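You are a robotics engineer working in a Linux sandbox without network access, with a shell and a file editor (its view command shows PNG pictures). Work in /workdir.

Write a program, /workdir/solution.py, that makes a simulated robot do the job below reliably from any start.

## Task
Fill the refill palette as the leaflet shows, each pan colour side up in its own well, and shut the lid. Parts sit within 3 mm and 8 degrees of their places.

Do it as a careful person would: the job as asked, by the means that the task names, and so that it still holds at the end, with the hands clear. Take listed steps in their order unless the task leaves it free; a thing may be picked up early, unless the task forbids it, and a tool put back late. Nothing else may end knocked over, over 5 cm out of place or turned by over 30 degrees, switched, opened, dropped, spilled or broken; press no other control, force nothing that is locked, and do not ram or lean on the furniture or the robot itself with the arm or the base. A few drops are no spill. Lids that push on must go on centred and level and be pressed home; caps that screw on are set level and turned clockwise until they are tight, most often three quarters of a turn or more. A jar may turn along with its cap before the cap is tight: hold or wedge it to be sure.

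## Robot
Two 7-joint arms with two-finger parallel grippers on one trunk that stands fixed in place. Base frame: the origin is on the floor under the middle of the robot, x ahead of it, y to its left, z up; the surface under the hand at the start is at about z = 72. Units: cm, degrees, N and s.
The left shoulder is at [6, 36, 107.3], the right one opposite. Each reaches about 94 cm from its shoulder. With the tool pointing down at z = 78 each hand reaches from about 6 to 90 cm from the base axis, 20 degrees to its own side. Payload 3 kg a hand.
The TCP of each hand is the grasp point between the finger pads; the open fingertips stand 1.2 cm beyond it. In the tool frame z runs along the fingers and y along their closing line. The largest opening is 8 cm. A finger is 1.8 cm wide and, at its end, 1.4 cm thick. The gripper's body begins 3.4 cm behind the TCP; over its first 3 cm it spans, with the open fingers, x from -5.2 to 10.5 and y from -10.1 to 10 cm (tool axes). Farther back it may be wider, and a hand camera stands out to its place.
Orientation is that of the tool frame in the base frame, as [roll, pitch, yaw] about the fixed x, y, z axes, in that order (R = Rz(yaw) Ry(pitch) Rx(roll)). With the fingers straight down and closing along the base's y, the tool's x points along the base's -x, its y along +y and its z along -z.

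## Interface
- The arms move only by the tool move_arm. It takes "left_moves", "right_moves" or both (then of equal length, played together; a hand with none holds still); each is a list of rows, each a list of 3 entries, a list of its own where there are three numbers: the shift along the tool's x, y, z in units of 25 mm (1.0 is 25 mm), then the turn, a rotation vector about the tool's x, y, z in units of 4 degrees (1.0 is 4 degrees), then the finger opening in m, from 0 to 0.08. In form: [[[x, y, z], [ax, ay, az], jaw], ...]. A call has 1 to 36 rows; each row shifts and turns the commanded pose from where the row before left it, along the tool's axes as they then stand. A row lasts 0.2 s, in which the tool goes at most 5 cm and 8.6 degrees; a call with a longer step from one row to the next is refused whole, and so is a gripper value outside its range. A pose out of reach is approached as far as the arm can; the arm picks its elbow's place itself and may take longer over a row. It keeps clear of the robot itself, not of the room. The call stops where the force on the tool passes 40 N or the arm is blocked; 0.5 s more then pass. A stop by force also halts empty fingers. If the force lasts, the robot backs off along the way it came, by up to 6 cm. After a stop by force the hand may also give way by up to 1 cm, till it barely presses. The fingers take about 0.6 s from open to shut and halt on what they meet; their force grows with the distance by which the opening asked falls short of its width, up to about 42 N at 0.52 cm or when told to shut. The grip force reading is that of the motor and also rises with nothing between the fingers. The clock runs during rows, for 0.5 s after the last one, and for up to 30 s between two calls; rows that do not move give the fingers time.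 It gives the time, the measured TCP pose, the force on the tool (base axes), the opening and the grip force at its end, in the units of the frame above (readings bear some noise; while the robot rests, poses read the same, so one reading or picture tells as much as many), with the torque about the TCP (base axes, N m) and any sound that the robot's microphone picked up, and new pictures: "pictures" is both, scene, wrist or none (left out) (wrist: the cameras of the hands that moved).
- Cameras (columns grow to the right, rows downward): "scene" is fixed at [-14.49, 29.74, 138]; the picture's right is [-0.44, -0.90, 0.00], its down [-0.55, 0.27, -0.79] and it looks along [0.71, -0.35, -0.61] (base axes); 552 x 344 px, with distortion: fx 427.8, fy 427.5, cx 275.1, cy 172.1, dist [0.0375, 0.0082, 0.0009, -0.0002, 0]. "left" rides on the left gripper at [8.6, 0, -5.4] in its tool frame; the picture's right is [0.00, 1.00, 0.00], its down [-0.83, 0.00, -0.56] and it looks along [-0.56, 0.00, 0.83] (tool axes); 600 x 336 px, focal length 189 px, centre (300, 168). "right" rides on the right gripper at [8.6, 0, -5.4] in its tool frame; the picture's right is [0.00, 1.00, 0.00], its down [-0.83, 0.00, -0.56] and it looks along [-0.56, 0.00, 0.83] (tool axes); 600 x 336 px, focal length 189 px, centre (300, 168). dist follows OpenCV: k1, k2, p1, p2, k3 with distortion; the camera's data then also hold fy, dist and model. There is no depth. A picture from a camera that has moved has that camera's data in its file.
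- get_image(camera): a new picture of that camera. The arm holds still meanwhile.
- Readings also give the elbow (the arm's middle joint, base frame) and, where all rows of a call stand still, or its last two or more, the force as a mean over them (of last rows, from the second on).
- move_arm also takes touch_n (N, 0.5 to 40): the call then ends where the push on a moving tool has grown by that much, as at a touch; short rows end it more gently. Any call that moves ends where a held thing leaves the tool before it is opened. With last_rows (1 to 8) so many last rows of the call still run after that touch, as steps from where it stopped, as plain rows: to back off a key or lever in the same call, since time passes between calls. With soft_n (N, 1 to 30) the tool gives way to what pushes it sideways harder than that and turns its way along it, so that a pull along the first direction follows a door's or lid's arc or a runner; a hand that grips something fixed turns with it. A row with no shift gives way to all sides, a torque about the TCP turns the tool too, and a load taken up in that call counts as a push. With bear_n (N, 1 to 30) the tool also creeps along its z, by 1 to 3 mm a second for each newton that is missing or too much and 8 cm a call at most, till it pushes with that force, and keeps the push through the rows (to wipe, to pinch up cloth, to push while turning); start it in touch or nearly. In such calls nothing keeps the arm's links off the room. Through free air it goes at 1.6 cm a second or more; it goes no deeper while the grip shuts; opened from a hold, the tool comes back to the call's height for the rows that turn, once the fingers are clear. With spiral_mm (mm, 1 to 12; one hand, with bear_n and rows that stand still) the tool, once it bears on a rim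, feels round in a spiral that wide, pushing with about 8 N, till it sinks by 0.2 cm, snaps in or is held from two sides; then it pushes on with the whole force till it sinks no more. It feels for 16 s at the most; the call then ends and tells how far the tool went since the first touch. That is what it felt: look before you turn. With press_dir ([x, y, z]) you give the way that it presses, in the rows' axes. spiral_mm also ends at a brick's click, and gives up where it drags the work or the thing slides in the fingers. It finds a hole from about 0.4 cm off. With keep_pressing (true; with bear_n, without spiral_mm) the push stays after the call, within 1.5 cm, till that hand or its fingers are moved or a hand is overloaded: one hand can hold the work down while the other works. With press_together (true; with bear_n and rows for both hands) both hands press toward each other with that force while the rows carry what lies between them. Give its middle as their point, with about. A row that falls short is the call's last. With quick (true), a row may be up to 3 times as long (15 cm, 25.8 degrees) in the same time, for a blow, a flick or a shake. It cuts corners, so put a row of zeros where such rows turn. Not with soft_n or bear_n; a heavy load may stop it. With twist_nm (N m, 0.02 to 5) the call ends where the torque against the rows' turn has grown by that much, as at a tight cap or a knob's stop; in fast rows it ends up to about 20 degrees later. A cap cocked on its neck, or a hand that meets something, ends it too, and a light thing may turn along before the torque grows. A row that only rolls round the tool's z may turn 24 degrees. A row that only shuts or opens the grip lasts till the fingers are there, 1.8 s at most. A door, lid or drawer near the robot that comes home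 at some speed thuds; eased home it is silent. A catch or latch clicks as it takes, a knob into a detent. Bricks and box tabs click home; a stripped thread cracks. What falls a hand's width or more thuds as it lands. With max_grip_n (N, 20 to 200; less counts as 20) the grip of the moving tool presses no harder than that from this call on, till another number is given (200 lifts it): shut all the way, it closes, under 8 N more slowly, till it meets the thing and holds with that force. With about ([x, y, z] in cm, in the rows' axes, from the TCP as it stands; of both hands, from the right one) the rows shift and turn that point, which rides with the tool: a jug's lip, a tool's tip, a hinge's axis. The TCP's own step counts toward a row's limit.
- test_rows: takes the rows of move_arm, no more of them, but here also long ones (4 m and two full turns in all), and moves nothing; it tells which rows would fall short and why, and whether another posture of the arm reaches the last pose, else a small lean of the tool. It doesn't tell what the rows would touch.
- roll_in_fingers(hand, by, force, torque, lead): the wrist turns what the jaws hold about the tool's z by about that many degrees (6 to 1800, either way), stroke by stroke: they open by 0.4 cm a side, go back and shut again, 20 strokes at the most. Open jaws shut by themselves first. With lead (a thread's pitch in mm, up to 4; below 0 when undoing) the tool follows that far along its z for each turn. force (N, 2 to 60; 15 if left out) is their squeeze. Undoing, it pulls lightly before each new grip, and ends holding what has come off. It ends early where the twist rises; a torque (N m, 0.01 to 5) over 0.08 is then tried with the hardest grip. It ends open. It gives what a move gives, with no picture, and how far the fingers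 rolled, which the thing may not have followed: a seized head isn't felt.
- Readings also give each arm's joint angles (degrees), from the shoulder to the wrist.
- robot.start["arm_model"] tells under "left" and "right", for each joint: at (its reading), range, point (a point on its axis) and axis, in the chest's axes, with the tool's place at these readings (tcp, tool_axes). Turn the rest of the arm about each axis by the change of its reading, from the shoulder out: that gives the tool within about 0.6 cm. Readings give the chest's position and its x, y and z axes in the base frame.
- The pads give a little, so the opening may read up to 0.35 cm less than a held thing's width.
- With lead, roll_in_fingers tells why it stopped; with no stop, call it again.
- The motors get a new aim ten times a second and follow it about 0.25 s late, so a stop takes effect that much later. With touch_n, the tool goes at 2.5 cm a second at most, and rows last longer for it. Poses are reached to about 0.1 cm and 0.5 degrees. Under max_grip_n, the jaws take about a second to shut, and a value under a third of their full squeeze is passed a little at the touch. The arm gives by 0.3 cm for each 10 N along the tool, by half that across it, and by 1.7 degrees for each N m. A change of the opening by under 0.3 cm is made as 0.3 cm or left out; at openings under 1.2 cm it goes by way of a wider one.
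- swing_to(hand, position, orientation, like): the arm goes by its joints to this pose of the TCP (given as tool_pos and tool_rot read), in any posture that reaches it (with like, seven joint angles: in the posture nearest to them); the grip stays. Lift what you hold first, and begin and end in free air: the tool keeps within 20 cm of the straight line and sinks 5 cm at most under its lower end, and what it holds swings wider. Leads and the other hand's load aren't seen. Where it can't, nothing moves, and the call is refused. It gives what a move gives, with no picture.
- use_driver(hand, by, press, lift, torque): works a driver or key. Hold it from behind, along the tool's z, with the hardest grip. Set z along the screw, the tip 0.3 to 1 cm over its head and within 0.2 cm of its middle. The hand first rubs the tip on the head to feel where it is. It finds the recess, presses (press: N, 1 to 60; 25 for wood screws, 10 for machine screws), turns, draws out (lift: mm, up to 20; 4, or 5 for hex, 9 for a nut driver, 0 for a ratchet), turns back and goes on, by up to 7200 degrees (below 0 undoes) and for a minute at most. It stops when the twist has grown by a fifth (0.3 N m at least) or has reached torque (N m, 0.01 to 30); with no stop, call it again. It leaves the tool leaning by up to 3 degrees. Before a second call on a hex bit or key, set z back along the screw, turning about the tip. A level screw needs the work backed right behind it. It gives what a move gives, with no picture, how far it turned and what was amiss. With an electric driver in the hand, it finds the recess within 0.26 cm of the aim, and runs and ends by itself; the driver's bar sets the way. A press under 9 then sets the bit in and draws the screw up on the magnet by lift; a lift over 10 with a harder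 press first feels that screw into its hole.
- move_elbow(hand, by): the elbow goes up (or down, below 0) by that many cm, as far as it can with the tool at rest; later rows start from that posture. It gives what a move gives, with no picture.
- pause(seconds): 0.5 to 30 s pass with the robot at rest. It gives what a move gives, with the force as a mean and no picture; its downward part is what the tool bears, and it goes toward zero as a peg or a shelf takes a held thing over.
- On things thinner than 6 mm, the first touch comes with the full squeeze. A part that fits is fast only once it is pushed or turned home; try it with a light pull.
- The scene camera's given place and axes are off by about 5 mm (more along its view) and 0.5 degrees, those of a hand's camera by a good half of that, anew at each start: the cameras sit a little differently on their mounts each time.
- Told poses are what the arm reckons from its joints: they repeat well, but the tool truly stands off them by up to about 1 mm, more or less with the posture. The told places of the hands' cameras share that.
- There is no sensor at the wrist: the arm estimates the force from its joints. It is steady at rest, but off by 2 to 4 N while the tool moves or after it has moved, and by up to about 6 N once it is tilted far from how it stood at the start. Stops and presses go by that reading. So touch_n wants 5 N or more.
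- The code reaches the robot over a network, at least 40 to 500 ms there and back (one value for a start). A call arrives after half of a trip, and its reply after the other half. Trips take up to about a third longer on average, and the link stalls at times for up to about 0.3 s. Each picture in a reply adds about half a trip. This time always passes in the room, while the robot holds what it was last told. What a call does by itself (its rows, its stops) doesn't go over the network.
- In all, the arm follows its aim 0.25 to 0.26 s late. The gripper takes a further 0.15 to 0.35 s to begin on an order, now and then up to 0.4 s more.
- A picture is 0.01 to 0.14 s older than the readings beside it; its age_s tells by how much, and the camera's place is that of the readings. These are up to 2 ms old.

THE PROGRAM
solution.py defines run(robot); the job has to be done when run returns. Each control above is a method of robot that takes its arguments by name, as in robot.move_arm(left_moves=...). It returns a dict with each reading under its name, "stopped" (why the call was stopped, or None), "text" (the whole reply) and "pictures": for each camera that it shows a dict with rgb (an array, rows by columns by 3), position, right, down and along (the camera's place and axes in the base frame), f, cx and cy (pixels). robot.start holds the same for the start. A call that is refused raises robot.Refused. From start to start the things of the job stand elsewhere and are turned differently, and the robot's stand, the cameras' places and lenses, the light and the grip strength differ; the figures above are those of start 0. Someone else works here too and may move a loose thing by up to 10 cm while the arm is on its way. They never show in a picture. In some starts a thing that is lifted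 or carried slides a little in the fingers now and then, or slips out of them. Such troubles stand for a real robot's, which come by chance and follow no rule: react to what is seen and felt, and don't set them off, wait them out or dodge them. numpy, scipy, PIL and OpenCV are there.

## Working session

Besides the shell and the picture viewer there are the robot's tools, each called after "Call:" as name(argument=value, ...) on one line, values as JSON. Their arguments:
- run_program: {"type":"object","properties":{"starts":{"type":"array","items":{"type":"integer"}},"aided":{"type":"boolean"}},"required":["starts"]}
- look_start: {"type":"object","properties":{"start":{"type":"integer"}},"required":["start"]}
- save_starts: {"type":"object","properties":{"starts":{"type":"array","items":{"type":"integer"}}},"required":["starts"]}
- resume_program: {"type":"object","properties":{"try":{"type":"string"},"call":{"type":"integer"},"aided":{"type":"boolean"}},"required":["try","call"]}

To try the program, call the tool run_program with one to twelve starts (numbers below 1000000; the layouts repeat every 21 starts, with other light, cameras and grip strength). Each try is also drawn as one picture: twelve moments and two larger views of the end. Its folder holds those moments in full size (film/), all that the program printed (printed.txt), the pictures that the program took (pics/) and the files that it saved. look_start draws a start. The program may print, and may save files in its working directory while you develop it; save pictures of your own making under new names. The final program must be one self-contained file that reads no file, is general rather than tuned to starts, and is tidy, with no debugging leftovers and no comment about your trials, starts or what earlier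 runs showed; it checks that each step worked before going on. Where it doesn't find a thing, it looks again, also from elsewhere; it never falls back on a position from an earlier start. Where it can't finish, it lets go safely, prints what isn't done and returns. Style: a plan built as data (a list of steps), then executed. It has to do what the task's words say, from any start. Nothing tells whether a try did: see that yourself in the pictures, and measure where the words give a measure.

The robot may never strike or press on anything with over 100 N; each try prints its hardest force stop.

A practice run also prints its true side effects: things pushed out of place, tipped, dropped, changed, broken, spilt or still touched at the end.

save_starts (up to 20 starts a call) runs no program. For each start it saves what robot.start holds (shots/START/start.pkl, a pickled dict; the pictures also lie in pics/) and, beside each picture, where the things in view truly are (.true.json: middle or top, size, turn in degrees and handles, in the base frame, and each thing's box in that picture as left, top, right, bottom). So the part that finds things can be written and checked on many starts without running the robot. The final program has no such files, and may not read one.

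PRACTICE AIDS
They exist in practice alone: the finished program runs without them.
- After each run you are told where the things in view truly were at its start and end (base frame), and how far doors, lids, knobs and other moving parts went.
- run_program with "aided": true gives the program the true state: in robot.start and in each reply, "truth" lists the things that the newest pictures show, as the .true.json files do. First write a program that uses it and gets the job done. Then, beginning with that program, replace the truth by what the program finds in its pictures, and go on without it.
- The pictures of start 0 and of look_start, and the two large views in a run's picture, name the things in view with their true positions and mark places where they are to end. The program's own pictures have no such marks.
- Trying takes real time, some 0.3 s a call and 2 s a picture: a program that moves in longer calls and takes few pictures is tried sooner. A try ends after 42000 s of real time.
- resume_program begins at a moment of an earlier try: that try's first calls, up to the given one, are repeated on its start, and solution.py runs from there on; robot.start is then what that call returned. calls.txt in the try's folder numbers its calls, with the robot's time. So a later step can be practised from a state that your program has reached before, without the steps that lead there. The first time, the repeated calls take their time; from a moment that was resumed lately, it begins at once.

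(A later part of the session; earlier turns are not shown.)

```bash
cd /workdir && wc -l src/* && cat src/p6*.py
```

```text
     5 src/p0hand.py
   222 src/p1.py
   490 src/p2.py
   253 src/p3.py
    98 src/p4.py
   197 src/p5.py
   303 src/p6.py
   283 src/p7.py
   162 src/p8.py
  2013 total
# --------------------------------------------------------------------- the job

# Where the left hand takes its first pictures, above everything on the table.
SURVEY = np.array([(38, 20, 102, 180, 20), (38, -4, 102, 180, 20), (56, -4, 102, 160, 20), (58, 16, 102, 100, 15),
                   (72, 26, 102, 10, 32), (82, 6, 102, -15, 32), (76, -12, 102, -30, 32)], float)
SURVEY_SHIFTS = np.array([(0, 0, 0, 0, 0), (-4, 5, 0, 25, 0), (-3, -3, 1, -20, 0)])   # to look from elsewhere
WORK_MIDDLE, WORK_HALF = np.array([58.0, 8.0]), np.array([38.0, 44.0])
TIPPED = 55.0    # the lid's angle while parts are fetched from behind it
LOWERED = 16.0   # the same for parts that the hand has to reach over it for
STEEP = 48.0     # from this angle on, upright fingers can push the lid open
SEARCHES = 6     # how often a lost part is looked for
ARM_MOUNT = Box.spanning(ORIGIN, LEVEL, (-10, -55, 60), (19, 55, 74.5))
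RESTING_ARM = [((-5, -12, 74), (17, 12, 112)), ((0, -12, 112), (42, 12, 150))]
UNSEEN = Box.spanning(ORIGIN, LEVEL, (20, -80, TABLE), (130, 80, 98.5))


class Job:
    def __init__(self, robot):
        self.robot = robot
        self.hands = [Hand("left", robot), Hand("right", robot)]
        self.active = self.hands[0]
        self.palette = self.lid = self.light = self.leaflet = None
        self.lid_open = 0.0
        self.clutter = []
        self.loose = {}      # well -> spot of its part
        self.lost = {}       # well -> where its part was before it was lost from sight
        self.searches = Counter()
        self.inverted = set()   # wells whose loose part lies upside down
        self.seated = set()
        self.surveys = 0
        self.safe_places = np.zeros((0, 2))   # places that are known to be on the table

    # ------------------------------------------------------------ moving about

    def part_box(self, well, spot):
        return Box.standing(spot, well.shape.half)

    def well_spot(self, well, palette=None):
        """Where the top of a seated part is."""
        palette = self.palette if palette is None else palette
        return spot_in(palette, well.place, palette[2] + well.shape.height)

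    def astray(self, well):
        """Whether a loose part rests on something other than the bare table."""
        return well in self.loose and self.loose[well][2] > TABLE + well.shape.height + 0.01

    def tray_boxes(self, exact=False):
        """The tray as one block or, for fingers that have to come down on it, piece by piece."""
        if exact:
            return [Box.standing(at_height(self.palette, DECK - 0.25), TRAY)] + [
                self.part_box(well, self.well_spot(well) - (0, 0, 0.25, 0)) for well in self.seated]
        return [Box.standing(at_height(self.palette, FLOOR + 1.0 if self.seated else DECK), TRAY)]

    def obstacles(self, hand, but=None, lid=None, tray=True):
        """All that a hand has to keep clear of, `but` one well's part."""
        other = -hand.side
        boxes = [WALL, ARM_MOUNT] + [Box.spanning((0, other * 35, 0), LEVEL, low, high) for low, high in RESTING_ARM]
        if self.lid is None:
            return boxes + [UNSEEN]
        boxes += self.clutter + [self.part_box(well, spot) for well, spot in self.loose.items() if well is not but]
        if lid is not False:
            boxes += lid_boxes(self.palette, self.lid if lid is None else lid)
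        return boxes + self.upright() + (self.tray_boxes(self.astray(but)) if tray else [])

    def inland(self, points):
        """How far points lie inside the piece of the table that things are known to stand on."""
        known = [self.safe_places, to_world(self.palette, TRAY * [(1, 1), (1, -1), (-1, 1), (-1, -1)])[:, :2]]
        if self.leaflet is not None:
            known.append(to_world(self.leaflet, [(side * (LEAFLET_WIDTH / 2 - 3), 0) for side in (-1, 1)])[:, :2])
        sides = ConvexHull(np.vstack(known)).equations
        return -(points[:, :2] @ sides[:, :2].T + sides[:, 2]).max(1)

    def go(self, hand, pose, opening=None, but=None, more=()):
        """Bring a hand to a pose, with the other one at rest; its jaws travel at the narrower of their openings."""
        if hand is not self.active:
            self.active.travel(self.active.rest, [*self.obstacles(self.active), *more])
            self.active = hand
        change = 0.0 if opening is None else opening - hand.jaw
        if change < -0.2:
            hand.set_jaws(opening)
        hand.travel(pose, [*self.obstacles(hand, but), *more], self.inland)
        if change > 0.2:
            hand.set_jaws(opening)

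    def raise_hands(self):
        for hand in sorted(self.hands, key=lambda hand: hand.pose[0]):
            hand.lead(np.r_[hand.pose[:2], max(hand.pose[2], 110), hand.pose[3:]], 3.0)
            hand.travel(hand.rest, [WALL, UNSEEN])

    # ----------------------------------------------------------------- looking

    def vantages(self, hand, target, distances, tilts=(0, 15, 30)):
        """Free poses from which a hand's camera sees the target, past the lid if that can be."""
        headings = np.arange(-120, 420, 15)
        poses = np.vstack([looking(target, headings, tilt, distance) for distance in distances for tilt in tilts])
        room, slack = hand.check(poses, self.obstacles(hand), (8.0, 3.0))
        cameras = poses[:, :3] + tool_axes(poses) @ CAMERA
        sight = lid_box(self.palette, self.lid).distance(np.linspace(target[:3], cameras, 40)[3:]).min(0)
        free = (room > 2.2) & (slack > 5) & (poses[:, 2] > TABLE + 5)
        return poses[free & (sight > 1.0) if (free & (sight > 1.0)).sum() > 8 else free]

    def look_around(self, target, count, distances=(17, 21, 26)):
        """Views of a target from headings that lie apart, taken with the working hand if it can."""
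        options = [(hand, self.vantages(hand, target, distances))
                   for hand in sorted(self.hands, key=lambda hand: hand is not self.active)]
        hand, poses = max(options, key=lambda option: min(len(np.unique(option[1][:, 3] % 360)), 10))
        views, headings = [], []
        while len(poses) and len(views) < count:
            alike = sum(np.maximum(80 - np.abs(wrap(poses[:, 3] - heading)), 0) for heading in headings)
            pose = poses[np.argmin(effort(hand.pose, poses) / 2 + poses[:, 2] + poses[:, 4] / 2 + alike / 2)]
            self.go(hand, pose, 8.0)
            views.append(hand.look())
            headings.append(pose[3])
            poses = poses[np.abs(wrap(poses[:, 3] - pose[3])) > 20]
        if not views:
            raise Trouble("no hand gets a view of it")
        return views

    def calibrate_hand(self, hand, views=()):
        """Find how a hand's camera sits, from near views of the palette at headings far apart."""
        views = list(views)
        poses = self.vantages(hand, self.palette, (16, 19, 23, 28), (0, 15))
        if len(poses):
            low, high = poses[:, 3].min(), poses[:, 3].max()
            spare = max(high - low - 200, 0) / 2
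            wanted = sorted(np.linspace(low + spare, high - spare, 4), reverse=hand.pose[3] > (low + high) / 2)
            for heading in wanted:
                self.go(hand, poses[np.argmin(np.abs(poses[:, 3] - heading) / 3 + poses[:, 2])], 8.0)
                views.append(hand.look())
        result = calibrate(views, self.palette, hand.mount, self.seated)
        log('calibrate', hand.name, result)  #DBG
        if result is None:
            raise Trouble("the palette's chips do not show")
        self.palette, hand.mount = result
        hand.calibrated = True
        return views

    def calibrate_right_hand(self):
        self.find_palette_again(self.look_around(self.palette, 1))
        self.calibrate_hand(self.hands[1])

    def upright(self):
        """The leaflet, as a list of boxes."""
        return [] if self.leaflet is None else [leaflet_box(self.leaflet, 20.0)]

    def sight_parts(self, views, middle, half, shapes=(SQUARE, ROUND, STICK)):
        """Finds on the table; what only shows through the lid's pane counts for less."""
        finds = []
        for lid, discount in (([lid_box(self.palette, self.lid)], 0), (lid_boxes(self.palette, self.lid)[1:], 0.15)):
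            clear = [view.without(self.upright() + lid) for view in views]
            finds += [replace(find, score=find.score - discount)
                      for find in search_parts(clear, middle, half, self.light, TABLE, shapes)]
        solid = self.upright() + self.tray_boxes() + [ARM_MOUNT]
        return [find for find in finds if min(box.distance(find.spot[:3]) for box in solid) > 0.4]

    def note_lid(self, views):
        lid = find_lid(views, self.palette, self.light)
        if lid is None:
            raise Trouble("the lid is not to be seen")
        self.lid, self.lid_open = lid, max(lid, self.lid_open)

    def take_stock(self, views):
        """Work out from these views where the lid, the leaflet, the loose parts and other things stand."""
        self.light = tray_light(views, self.palette)
        self.note_lid(views)
        self.leaflet = find_leaflet([view.without(lid_boxes(self.palette, self.lid)[1:]) for view in views],
                                    self.light, self.palette)
        odd = {well: spot for well, spot in self.loose.items() if well in self.inverted or self.astray(well)}
        finds = [find for find in self.sight_parts(views, WORK_MIDDLE, WORK_HALF)
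                 if all(apart(find.spot, spot) > 1.9 for spot in odd.values())]
        found = assign_parts(finds, [well for well in WELLS if well not in {*self.seated, *odd}], self.loose)
        self.loose = {**odd, **{well: find.spot for well, find in found.items()}}
        self.lost = {well: place for well, place in self.lost.items() if well not in found}
        flat = self.tray_boxes() + [self.part_box(well, spot) for well, spot in self.loose.items()]
        known = flat + self.upright() + [lid_box(self.palette, self.lid)]
        self.clutter = find_clutter([view.without(known) for view in views], self.light, flat)
        self.safe_places = np.vstack([self.safe_places, *[find.spot[:2] for find in found.values() if find.score > 0.25]])
        log('found', self.palette, self.lid, self.leaflet, len(self.clutter), {w.name[:3]: (f.spot.round(1).tolist(), round(f.score, 2), round(f.mismatch(w.colour), 2)) for w, f in found.items()})  #DBG

    def survey(self):
        """Find the palette, its lid, the parts and what else stands on the table."""
        hand, views = self.hands[0], []
        self.surveys += 1
        for pose in SURVEY + SURVEY_SHIFTS[(self.surveys - 1) % len(SURVEY_SHIFTS)]:
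            self.go(hand, pose, 8.0)
            views.append(hand.look())
        palette, fit = spot_palette(views, WORK_MIDDLE, WORK_HALF - 12, range(0, 360, 3), self.seated)
        log('survey', palette, fit)  #DBG
        if fit < 0.5:
            raise Trouble("the palette is not to be seen")
        self.palette = spot_palette(views, palette, (1, 1), palette[3] + np.arange(-2, 2.1, 0.5), self.seated)[0]
        self.take_stock(views)
        for spot in sorted(self.loose.values(), key=lambda spot: -apart(spot, hand.shoulder)):
            if apart(spot, hand.shoulder) > 70 and all(apart(spot, view.position) > 17 for view in views):
                outward = unit(spot[:2] - hand.shoulder[:2])
                pose = np.r_[hand.shoulder[:2] + 86 * outward, 102, bearing(outward), 32]
                if hand.check(pose, self.obstacles(hand), 8.0)[0] > 2:
                    self.go(hand, pose)
                    views.append(hand.look())
        if not hand.calibrated:
            views = self.calibrate_hand(hand, views)
        keep('survey', views)  #DBG
        self.take_stock(views)

    def find_palette_again(self, views, reach=12):
        turns = np.arange(-3 * reach, 3 * reach + 1, 2)
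        palette, fit = spot_palette(views, self.palette, (reach, reach), self.palette[3] + turns, self.seated)
        log('palette again', palette, palette - self.palette, fit)  #DBG
        if fit < 0.5:
            raise Trouble("the palette is not to be seen")
        if apart(palette, self.palette) > 0.4 or abs(palette[3] - self.palette[3]) > 2:
            self.palette = palette

    def unhidden(self, views):
        return [view.without(self.upright() + lid_boxes(self.palette, self.lid)[1:]) for view in views]

    def place_palette(self, views, well):
        """Take up small shifts of the palette from near views."""
        fits = [fit for view in views if (fit := fit_palette(view, self.palette, self.seated, well)) is not None]
        if fits:
            self.palette = at_height(np.mean(fits, 0), FLOOR)

    def in_well(self, well, spot, highest):
        top = self.well_spot(well)
        return (apart(spot, top) < 0.3 and spot[2] > top[2] - 0.45
                and highest < top[2] + (0.08 if well.shape is STICK else 0.3))

    def shows_seated(self, views, well):
        """Whether at least two of these views show a part lying level on the floor of its well."""
        top = self.well_spot(well)
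        views = [view for view in views if view.shows(top)]
        log('seated finds', well.name, [(round(f.score, 2), round(f.mismatch(well.colour), 2)) for f in search_parts(views, top, (0.5, 0.5), self.light, FLOOR, (well.shape,))] if views else None)  #DBG
        if len(views) < 2 or not any(find.passes_for(well) for find in search_parts(
                views, top, (0.5, 0.5), self.light, FLOOR, (well.shape,))):
            return False
        spot, highest, fit = fit_askew(views, well.shape, top)
        log('seated?', well.name, to_local(self.well_spot(well), spot), highest - self.well_spot(well)[2], fit, len(views), fit > 0.4 and self.in_well(well, spot, highest))  #DBG
        return fit > 0.4 and self.in_well(well, spot, highest)

    def locate(self, views, well, middle, half):
        """Take note of a part that may lie on anything, either way up, within `half` of `middle`, if it shows."""
        shape = well.shape
        finds = [find for base in (TABLE, FLOOR, DECK, FLOOR + 1.0)
                 for find in search_parts(views, middle, (half, half), self.light, base, (shape,))
                 if base == TABLE or self.tray_boxes()[0].distance(find.spot[:3]) < 2.0]
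        flaws = {find: find.mismatch(well.colour) for find in finds if find.passes_for(well)}
        flaws |= {find: 0.25 for find in finds if find.is_tin() and shape is not STICK}
        best, most = None, 0.33
        likely = sorted((find for find in flaws if not self.taken(find.spot)), key=lambda find: flaws[find] - find.score)
        for find in likely[:8]:
            inverted = not find.passes_for(well)
            spot, highest, fit = fit_askew(views, shape, find.spot, inverted)
            log('candidate', inverted, find.spot, find.score, flaws[find], find.shine, spot, highest, fit)  #DBG
            ground = FLOOR if (np.abs(to_local(self.palette, spot)[:2]) < TRAY).all() else TABLE
            if fit - flaws[find] / 2 > most and spot[2] > ground + shape.height - 0.45 and not self.taken(spot):
                best, most = (spot, highest, inverted), fit - flaws[find] / 2
        if best:
            self.note_part(well, *best)

    def taken(self, spot):
        """Whether a known part lies at a spot."""
        known = [*self.loose.values(), *map(self.well_spot, self.seated)]
        return any(apart(spot, other) < 0.9 and spot[2] < other[2] + 0.45 for other in known)

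    def note_part(self, well, spot, highest, inverted):
        """Take note of a part as seated, as level on the table, or as astray."""
        log('FOUND', well.name, spot, highest, inverted)  #DBG
        level = TABLE + well.shape.height
        del self.lost[well]
        if inverted:
            self.inverted.add(well)
        if self.in_well(well, spot, highest) and not inverted:
            self.seated.add(well)
        elif highest < level + 0.45:
            self.loose[well] = at_height(spot, level)
        else:
            self.loose[well] = at_height(spot, max(spot[2], level + 0.1))

    def lose(self, well, place):
        self.loose.pop(well, None)
        self.seated.discard(well)
        self.inverted.discard(well)
        self.lost[well], self.searches[well] = place, 0

    def find_again(self, well):
        """Look for a lost part, each time in another way: where it was, all over the table, on the tray."""
        lap, way = divmod(self.searches[well], 3)
        self.searches[well] += 1
        if way == 1:
            return self.survey()
        place, count, half = (self.palette, 4, 17) if way else (self.lost[well], 3, 13)
        views = self.look_around(place, count + lap, (24, 30) if lap else (17, 21, 26))
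        self.place_palette(views, well)
        views, half = self.unhidden(views), half + 7 * lap
        standing, score = max((search_standing(views, well.shape, place, half, self.light, base)
                               for base in (TABLE, FLOOR, DECK)), key=lambda result: result[1])
        log('standing', standing, score)  #DBG
        if self.shows_seated(views, well):
            self.note_part(well, self.well_spot(well), FLOOR, False)
        elif score > 0.62 and well.shape is not STICK:
            self.topple(well, standing, (0, 180))
        else:
            self.locate(views, well, place, half)
```

```bash
cd /workdir && cat src/p7*.py
```

```text
    # ---------------------------------------------------------- choosing moves

    def picks(self, well, spot, hand, grip, skew=0.0, lid=None):
        """The poses at which a hand can take a part from a spot, and their costs."""
        poses = grip.poses(spot, headings_on(well.shape.period, spot[3] + skew))
        costs = grasp_costs(hand, poses, self.obstacles(hand, well, lid), opening_for(well.shape, skew))
        return poses[np.isfinite(costs)], costs[np.isfinite(costs)]

    def seatings(self, well, lid=None):
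        """The ways to set a part into its well; the fingers come down on the sides where its neighbours leave room."""
        spot, moves = self.well_spot(well), []
        headings = headings_on(180, spot[3] + (0 if well.shape is STICK else 90))
        for hand in self.hands:
            for rank, grip in enumerate(SEATING_GRIPS):
                poses = grip.poses(spot, headings)
                costs = grasp_costs(hand, poses, self.obstacles(hand, well, lid, tray=False), opening_for(well.shape))
                moves += [Move(cost + 0.8 * rank + 4 * (hand is not self.active), hand, grip, 0.0, None, pose)
                          for pose, cost in zip(poses, costs) if np.isfinite(cost)]
        return sorted(moves, key=lambda move: move.cost)

    def upendings(self, well, lid=None):
        """The ways to stand an upside-down pan on its edge at a free place."""
        grip, places, moves = TURNING_GRIPS[well.shape], self.free_places(well), []
        for hand in self.hands:
            boxes, best = self.obstacles(hand, well, lid), []
            for heading in headings_on(30, 0):
                poses = grip.upended(well.shape, places, heading)
                costs = grasp_costs(hand, poses, boxes, opening_for(well.shape)) + 4 * (hand is not self.active)
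                costs += apart_all(poses, self.loose[well]) / 8 + np.maximum(6 - self.inland(poses), 0) / 2
                best += [Move(costs[k], hand, grip, 0.0, None, poses[k]) for k in np.argsort(costs)[:1]]
            moves += sorted(best, key=lambda move: move.cost)[:3]
        return sorted((move for move in moves if np.isfinite(move.cost)), key=lambda move: move.cost)

    def endings(self, well, lid=None):
        """The ways in which a part's next move may end, the best first."""
        return self.upendings(well, lid) if well in self.inverted else self.seatings(well, lid)

    def direct_move(self, well, spot, endings, lid=None):
        """The best way to take a part from a spot straight to one of these endings; None if there is none."""
        best = None
        for ending in endings:
            if best is not None and ending.cost + 2.4 > best.cost:
                break
            for pose, cost in zip(*self.picks(well, spot, ending.hand, ending.grip, lid=lid)):
                cost += ending.cost + abs(pose[3] - ending.target[3]) / 60
                if best is None or cost < best.cost:
                    best = replace(ending, cost=cost, source=pose)
        return best

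    def fetchings(self, well, lid=None):
        """The ways to take a part from where it lies, whatever the hand's lean, the best first."""
        grips, skews = FETCH_GRIPS, SKEWS[well.shape]
        if self.astray(well):
            grips, skews = STRAY_GRIPS, skews[:3]
        return sorted((Move(cost + abs(grip.tilt) / 12 + abs(skew) ** 0.5 / 2 + 20 * abs(grip.bite - FETCH_BITE),
                            hand, grip, skew, pose, None)
                       for hand in self.hands for grip in grips for skew in skews
                       for pose, cost in zip(*self.picks(well, self.loose[well], hand, grip, skew, lid))),
                      key=lambda move: move.cost)

    def free_places(self, well):
        """Places on the table with room for a part and the fingers, the nearest to that part first."""
        places = grid(WORK_HALF, 2.0).reshape(-1, 2) + WORK_MIDDLE
        places = places[self.inland(places) > 1.0]
        places = np.c_[places, np.full(len(places), TABLE + well.shape.height)]
        room = np.min([box.distance(places) for box in self.obstacles(self.active, well)], 0)
        places = places[room > max(well.shape.half[0] + 1.0, 3.6)]
        return places[np.argsort(np.linalg.norm(places - self.loose[well][:3], axis=1))]

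    def staging_move(self, well, lid):
        """The best way to move an awkward part to a place from which it can go on."""
        endings, places, best = self.endings(well, lid), self.free_places(well), None
        for fetching in self.fetchings(well)[:4]:
            hand, grip = fetching.hand, fetching.grip
            turns = np.array([0, -20, 20, -40, 40, -70, 70])
            poses = grip.poses(places[:, None], fetching.source[3] + turns).reshape(-1, 5)
            costs = grasp_costs(hand, poses, self.obstacles(hand, well), opening_for(well.shape, fetching.skew))
            costs += fetching.cost + effort(fetching.source, poses) / 6 + apart_all(poses, self.palette) / 8
            for k in np.argsort(costs)[:240:6]:
                if not costs[k] + 5 < (np.inf if best is None else best.cost):
                    break
                spot = np.r_[places[k // len(turns)], poses[k, 3] - DIAGONAL * (fetching.skew == DIAGONAL)]
                onward = self.direct_move(well, spot, endings, lid)
                cost = costs[k] + onward.cost - endings[0].cost + 2.6 if onward else np.inf
                if cost < (np.inf if best is None else best.cost):
                    best = replace(fetching, cost=cost, target=poses[k])
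        return best

    # ---------------------------------------------------------- handling parts

    def sight_part(self, hand, well, move):
        """Look at a part from its hover. Returns the pose at which to grip it."""
        expected = self.loose[well]
        spot = fit_part(hand.look(), well.shape, expected, 0.7, 10.0, well in self.inverted)
        if spot is None:
            self.lose(well, expected)
            raise Trouble("it was not where it had been")
        self.loose[well] = spot
        pose = move.grip.poses(spot, move.source[3] + wrap(spot[3] - expected[3], well.shape.period))
        if np.isinf(grasp_costs(hand, pose[None], self.obstacles(hand, well), opening_for(well.shape, move.skew))):
            raise Trouble("it lay otherwise than it had seemed")
        return pose

    def take(self, well, move):
        """Grip a part and lift it."""
        hand, shape, astray = move.hand, well.shape, self.astray(well)
        opening = opening_for(shape, move.skew)
        self.go(hand, raised(move.source), opening)
        pose = move.source if astray else self.sight_part(hand, well, move)
        spot = self.loose[well]
        hand.lead(raised(pose, 1.0))
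        hand.settle(raised(pose, 1.0), 0.12)
        met = hand.straight(pose, 0.3, touch_n=GUARD)
        if met:
            hand.straight(raised(hand.pose, 0.15))
        if astray or hand.pose[2] < pose[2] + move.grip.bite - 0.2:
            hand.set_jaws(0.0)
        diagonal = move.skew == DIAGONAL
        width = 2 * shape.half[1] * (1.38 if diagonal else 1)
        if abs(hand.width - width + 0.05) > 0.3:
            hand.mishaps.append(pose)
            hand.set_jaws(opening)
            self.lose(well, spot)
            raise Trouble("the fingers did not get it squarely")
        log('held', hand.from_world(spot), hand.pose - pose, met)  #DBG
        hand.hold = Hold(well, move, hand.from_world(spot) * [1, 0, 1, 0] - [0, 0, 0, DIAGONAL * diagonal])
        hand.lead(raised(pose, LIFT))

    def sight_held(self, hand):
        """Measure how far along the fingers a part has come to sit. Returns the view, less that part."""
        view, shape = hand.look(1.2), hand.hold.well.shape
        seen = fit_part(view, shape, hand.to_world(hand.hold.spot), 0.7, 0.0)
        if seen is not None:
            slide = hand.from_world(seen) - hand.hold.spot
            log('held now', hand.from_world(seen), slide)  #DBG
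            if slide[0] > 0.15:    # a part that has sunk in the fingers seems to have come toward the camera
                hand.hold.spot[2] += slide[0] * (hand.hold.spot[2] - CAMERA[2]) / CAMERA[0]
            elif slide[0] < 0:
                hand.hold.spot[:3] += slide[:3] / 2
        part = hand.to_world(hand.hold.spot)
        return view.without([Box.spanning(part[:3], turned("z", part[3]),
                                          (*-np.array(shape.half), -shape.height), (*shape.half, 0))])

    def let_go(self, hand, opening, aside=0.0):
        """Ease off, so that the fingers do not spring down as they open, and rise."""
        hand.hold = None
        hand.set_jaws(opening, 0.1 * hand.axes[2] + (0, aside, 0))
        hand.straight(raised(hand.pose))

    def put_down(self, hand, pose):
        """Lower the held part till it touches the table, and let go. Returns where its top's middle then was."""
        self.go(hand, raised(pose, LIFT), but=hand.hold.well)
        if not hand.straight(raised(pose, 1.0), touch_n=GUARD):
            hand.straight(raised(pose, -0.3), 0.16, touch_n=6)
        spot = hand.to_world(hand.hold.spot)
        log('put', hand.pose - pose, spot)  #DBG
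        self.let_go(hand, hand.width + 1.1)
        return spot

    def set_down(self, hand, pose):
        """Put the held part flat on the table."""
        well = hand.hold.well
        spot = self.put_down(hand, pose)
        self.loose[well] = at_height(spot, TABLE + well.shape.height)
        if spot[2] > self.loose[well][2] + 0.4:
            self.lose(well, spot)

    def stage(self, well, lid):
        """Move a part to a handier place on the table."""
        move = self.staging_move(well, lid)
        if move is None:
            raise Trouble(f"no hand can get at the {well.name}")
        log('STAGE', well.name, move.hand.name, move.grip, move.skew, move.source, move.target, move.cost)  #DBG
        self.take(well, move)
        self.set_down(move.hand, move.target)

    def turn_over(self, well, move):
        """Stand an upside-down pan on its edge and topple it onto its underside."""
        log('TURN', well.name, move.hand.name, move.grip, move.source, move.target, move.cost)  #DBG
        self.take(well, move)
        underside = self.put_down(move.hand, move.target)
        self.topple(well, np.r_[to_world(underside, (-well.shape.height / 2, 0))[:2],
                                TABLE + 2 * well.shape.half[0], underside[3]])

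    def topple(self, well, spot, turns=(0,)):
        """Push over a pan that stands on its edge with its top at a spot, along the yaw or so far turned from it."""
        self.lose(well, spot)
        pan, options = Box.standing(spot, (well.shape.height / 2, well.shape.half[0])), []
        for hand, grip, turn in product(self.hands, TOPPLING_GRIPS, turns):
            tops = to_world(spot + (0, 0, 0, turn), [(-3.3, 0), (1.2, 0)])
            starts, ends = (grip.poses(top, headings_on(90, spot[3])) for top in tops)
            costs = np.maximum(grasp_costs(hand, starts, self.obstacles(hand) + [pan], 0.0),
                               grasp_costs(hand, ends, self.obstacles(hand), 0.0))
            costs += grip.tilt / 8 + effort(hand.pose, starts) / 15 + np.maximum(6 - self.inland(tops[1:]), 0)
            options += [(cost, hand, start, end) for cost, start, end in zip(costs, starts, ends)]
        cost, hand, start, end = min(options, key=lambda option: option[0])
        log('TOPPLE', spot, hand.name, start, end, cost)  #DBG
        if np.isinf(cost):
            raise Trouble("no hand can topple it")
        self.go(hand, raised(start), 0.0, more=[pan])
        hand.lead(start, touch_n=GUARD)
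        hand.straight(end, 0.4, touch_n=GUARD)
        hand.straight(raised(hand.pose))

    def sits(self, view, well):
        """Whether this view shows a part in the middle of the well."""
        self.place_palette([view], well)
        top = self.well_spot(well)
        seen = fit_part(view, well.shape, top, 0.5)
        log('sits', well.name, seen is not None and (to_local(top, seen), seen[3] - top[3]))  #DBG
        return seen is not None and apart(seen, top) < 0.17

    def leeway(self, hand, well):
        """How far the hand gives way along the fingers' line, so that they open clear of a seated neighbour."""
        offsets = [(self.well_spot(other) - self.well_spot(well))[:3] @ hand.axes for other in self.seated]
        return -0.1 * sum(np.sign(y) for x, y, _ in offsets if abs(x) < 1.5 and abs(y) < 4.5)

    def feel_into_well(self, hand, pose):
        """Lower the held part to a pose; where it lands on the well's rim, try again a little to each side.

        Returns whether it went all the way down at once.
        """
        rim = -np.inf
        for x, y in FEELING:
            aim = pose + np.r_[turned("z", pose[3]) @ (x + AIM, y, 0), 0, 0]
            hand.lead(raised(aim, 0.8), touch_n=GUARD)
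            hand.settle(raised(aim, 0.8), 0.08)
            hand.straight(raised(aim, -0.15), 0.14, touch_n=6)
            log('down', hand.pose - aim, (x, y))  #DBG
            if hand.pose[2] < max(aim[2] + 0.11, rim - 0.42):
                return np.isinf(rim)
            rim = max(rim, hand.pose[2])
            hand.straight(raised(hand.pose, 0.4))
        raise Trouble("it does not go into its well")

    def seat(self, well, move):
        """Take a part to its well and set it in."""
        log('SEAT', well.name, move.hand.name, move.grip, move.source, move.target, move.cost)  #DBG
        hand, shape = move.hand, well.shape
        self.take(well, move)
        self.go(hand, raised(move.target, LIFT + TABLE - FLOOR), but=well)
        if self.seated >= set(CHIPPED) - {well}:    # the last chip shows under the part only from higher up
            hand.lead(raised(move.target))
        view = self.sight_held(hand)
        palette = fit_palette(view, self.palette, self.seated, well)
        if palette is None:
            self.find_palette_again([view])
            raise Trouble("the palette is not where it was")
        self.palette = at_height(palette, FLOOR)
        top, held = self.well_spot(well, palette), hand.hold.spot
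        pose = np.r_[0, 0, 0, hand.pose[3] + wrap(top[3] - hand.to_world(held)[3], shape.period), hand.pose[4]]
        pose[:3] = top[:3] - tool_axes(pose) @ held[:3]
        smoothly = self.feel_into_well(hand, pose)
        self.let_go(hand, 2 * shape.half[1] + {SQUARE: 0.22, ROUND: 0.3, STICK: 0.8}[shape], self.leeway(hand, well))
        self.lose(well, top)
        if smoothly and self.sits(hand.look(), well):
            del self.lost[well]
            self.seated.add(well)

    def fill(self, well):
        """Bring one part into its well, by way of other places if need be."""
        for _ in range(14):
            if well not in {*self.loose, *self.lost, *self.seated}:
                self.lose(well, self.palette)
            sought = [other for other in self.lost if self.searches[other] < SEARCHES]
            strays = [other for other in self.loose if self.astray(other)]
            if sought:
                self.find_again(sought[0])
            elif well in self.lost:
                raise Trouble(f"the {well.name} is not to be seen")
            elif strays:
                self.stage(strays[0], self.lid_open)
            elif well in self.seated:
                return
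            elif self.lid < self.lid_open - 2:
                self.swing_lid(self.lid_open)
            elif move := self.direct_move(well, self.loose[well], self.endings(well)):
                (self.turn_over if well in self.inverted else self.seat)(well, move)
            elif self.hindered(well):
                self.clear_behind_lid()
            else:
                self.stage(well, self.lid)
        raise Trouble("it does not get nearer to its well")
```

```bash
cd /workdir && cat src/p8*.py
```

```text
    # ----------------------------------------------------------------- the lid

    def lid_way(self, now, angle):
        """The cost, the hand and the poses of the best way to lead the lid from one angle to another."""
        yaw, first = self.palette[3], now + 7 * (angle < now)
        angles = np.linspace(first, angle, int(abs(first - angle) / 3) + 2)
        if now < min(angle, STEEP):
            ways = [((STEEP - slant) / 3, lid_pushes(self.palette, angles, heading, slant))
                    for heading in headings_on(180, yaw + 90) for slant in (STEEP, STEEP - 7, STEEP - 14)]
        else:
            ways = [(abs(wrap(heading - yaw - 90, 180)) / 30, lid_pushes(self.palette, angles, heading))
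                    for heading in headings_on(0, yaw)]
        if now < angle:
            before = np.r_[turned("z", yaw) @ (0, -1.8, 0), 0, 0]
            ways = [(cost, np.vstack([poses[0] + before, poses[0] + before / 2, poses])) for cost, poses in ways]
        options = []
        for hand in self.hands:
            at_first, later = self.obstacles(hand, lid=now), self.obstacles(hand, lid=False, tray=False)
            for cost, poses in ways:
                cost += max(grasp_costs(hand, poses[:1], at_first, 0.0)[0], grasp_costs(hand, poses[::3], later, 0.0).max())
                options.append((cost + 3 * (hand is not self.active), hand, poses))
        return min(options, key=lambda option: option[0])

    def push_lid(self, angle):
        """Lead the lid to an angle with the shut fingertips, which then still touch it."""
        cost, hand, poses = self.lid_way(self.lid, angle)
        log('PUSH', self.lid, angle, hand.name, cost, poses[0], poses[-1])  #DBG
        if np.isinf(cost):
            raise Trouble("no hand can get at the lid")
        self.go(hand, raised(poses[0]), 0.0)
        hand.lead(poses[0], touch_n=GUARD)
        hand.play(poses[1:], touch_n=15)
        self.lid = angle
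        return hand, poses

    def leave_lid(self, hand, away):
        """Take the fingers off the lid and see how it stands."""
        hand.straight(hand.pose + away)
        hand.straight(raised(hand.pose, HOVER + 1))
        middle = (lid_box(self.palette, self.lid).middle + self.palette[:3]) / 2
        views = self.look_around(np.maximum(middle, (-np.inf, -np.inf, DECK + 3)), 2, (26, 32))
        self.find_palette_again(views, 4)
        self.note_lid(views)
        log('lid now', self.lid)  #DBG

    def swing_lid(self, angle):
        hand, poses = self.push_lid(angle)
        self.leave_lid(hand, np.r_[unit(poses[-2, :2] - poses[-1, :2]), 0, 0, 0])
        if abs(self.lid - angle) > 6:
            raise Trouble("the lid did not follow")

    def hindered(self, well):
        """Whether a part is much easier to get at with the lid tipped forward."""
        costs = [min([move.cost for move in self.fetchings(well, lid)], default=99) for lid in (self.lid_open, TIPPED)]
        return costs[0] > costs[1] + 4

    def clear_behind_lid(self):
        """Tip the lid forward and fetch out the parts that it keeps the hands from."""
        wells = [well for well, spot in self.loose.items()
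                 if to_local(self.palette, spot)[1] > 0 and not self.direct_move(well, spot, self.endings(well))
                 and self.hindered(well)]
        self.swing_lid(TIPPED)
        for well in wells:
            if well in self.loose and self.staging_move(well, self.lid_open):
                self.stage(well, self.lid_open)

    def shut_lid(self):
        """Ease the lid down and press it home."""
        clicks = {hand: hand.clicks for hand in self.hands}
        hand, poses = self.push_lid(0.0)
        for force in (16, 34):
            hand.straight(raised(poses[-1], -2.2), 0.1, touch_n=force)
            if hand.clicks > clicks[hand]:
                break
        self.leave_lid(hand, np.zeros(5))
        if self.lid > 3:
            raise Trouble("the lid did not stay shut")
        if hand.clicks == clicks[hand]:
            raise Trouble("its catch did not click")

    # -------------------------------------------------------- checks and mishaps

    def inspect(self):
        """See that every part lies in its well, and fill again what does not."""
        views = self.look_around(self.palette, 4)
        self.find_palette_again(views)
        views = self.unhidden(views)
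        self.place_palette(views, WELLS[len(WELLS) // 2])
        for well in WELLS:
            if well in self.seated and not self.shows_seated(views, well):
                self.lose(well, self.well_spot(well))
        for well in WELLS:
            self.fill(well)

    def recover(self):
        """Get the working hand free and empty, and after a bump see how things stand, so that a step can begin anew."""
        hand = self.active
        if hand.pose[2] < TABLE + HOVER + 1:
            hand.straight(raised(hand.pose, HOVER - 0.5))
        if hand.hold:
            move = hand.hold.move
            self.set_down(hand, move.target if self.astray(hand.hold.well) else move.source)
        if hand.startled and self.lid is not None:
            hand.startled = False
            self.survey()

    def withdraw(self):
        self.recover()
        self.go(self.active, self.active.rest, 8.0)


# -------------------------------------------------------------------- the plan


@dataclass(frozen=True)
class Step:
    aim: str
    action: object
    arguments: tuple = ()
    tries: int = 4
    needs: str = ""    # the aim of the step without which this one makes no sense


RAISE, FIND, CHECK = "raise the hands", "find the palette and its parts", "see every part in its well"
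PLAN = [
    Step(RAISE, Job.raise_hands),
    Step(FIND, Job.survey, needs=RAISE),
    Step("calibrate the right hand's camera", Job.calibrate_right_hand, tries=2, needs=FIND),
    *[Step(f"set the {well.name} into its well", Job.fill, (well,), tries=7, needs=FIND) for well in WELLS],
    Step(CHECK, Job.inspect, tries=5, needs=FIND),
    Step("shut the lid", Job.shut_lid, needs=CHECK),
    Step("take the hands away", Job.withdraw),
]


def attempt(job, step):
    """Work at a step until it holds. Returns None, or what kept it from being done."""
    reason = None
    for _ in range(step.tries):
        try:
            if reason or job.active.hold:
                job.recover()
            step.action(job, *step.arguments)
            return None
        except (Trouble, job.robot.Refused) as trouble:
            reason = str(trouble)
            log('TROUBLE', step.aim, reason)  #DBG
            if isinstance(trouble, Slipped):
                job.lose(trouble.well, trouble.place)
    return reason


def run(robot):
    job = Job(robot)
    keep('job', job)  #DBG
    undone = {}
    for step in PLAN:
        reason = "an earlier step is not done" if step.needs in undone else attempt(job, step)
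        if reason:
            undone[step.aim] = reason
    print("\n".join(f"Not done: {aim} ({reason})." for aim, reason in undone.items())
          or "The palette is filled and its lid is shut.")
```

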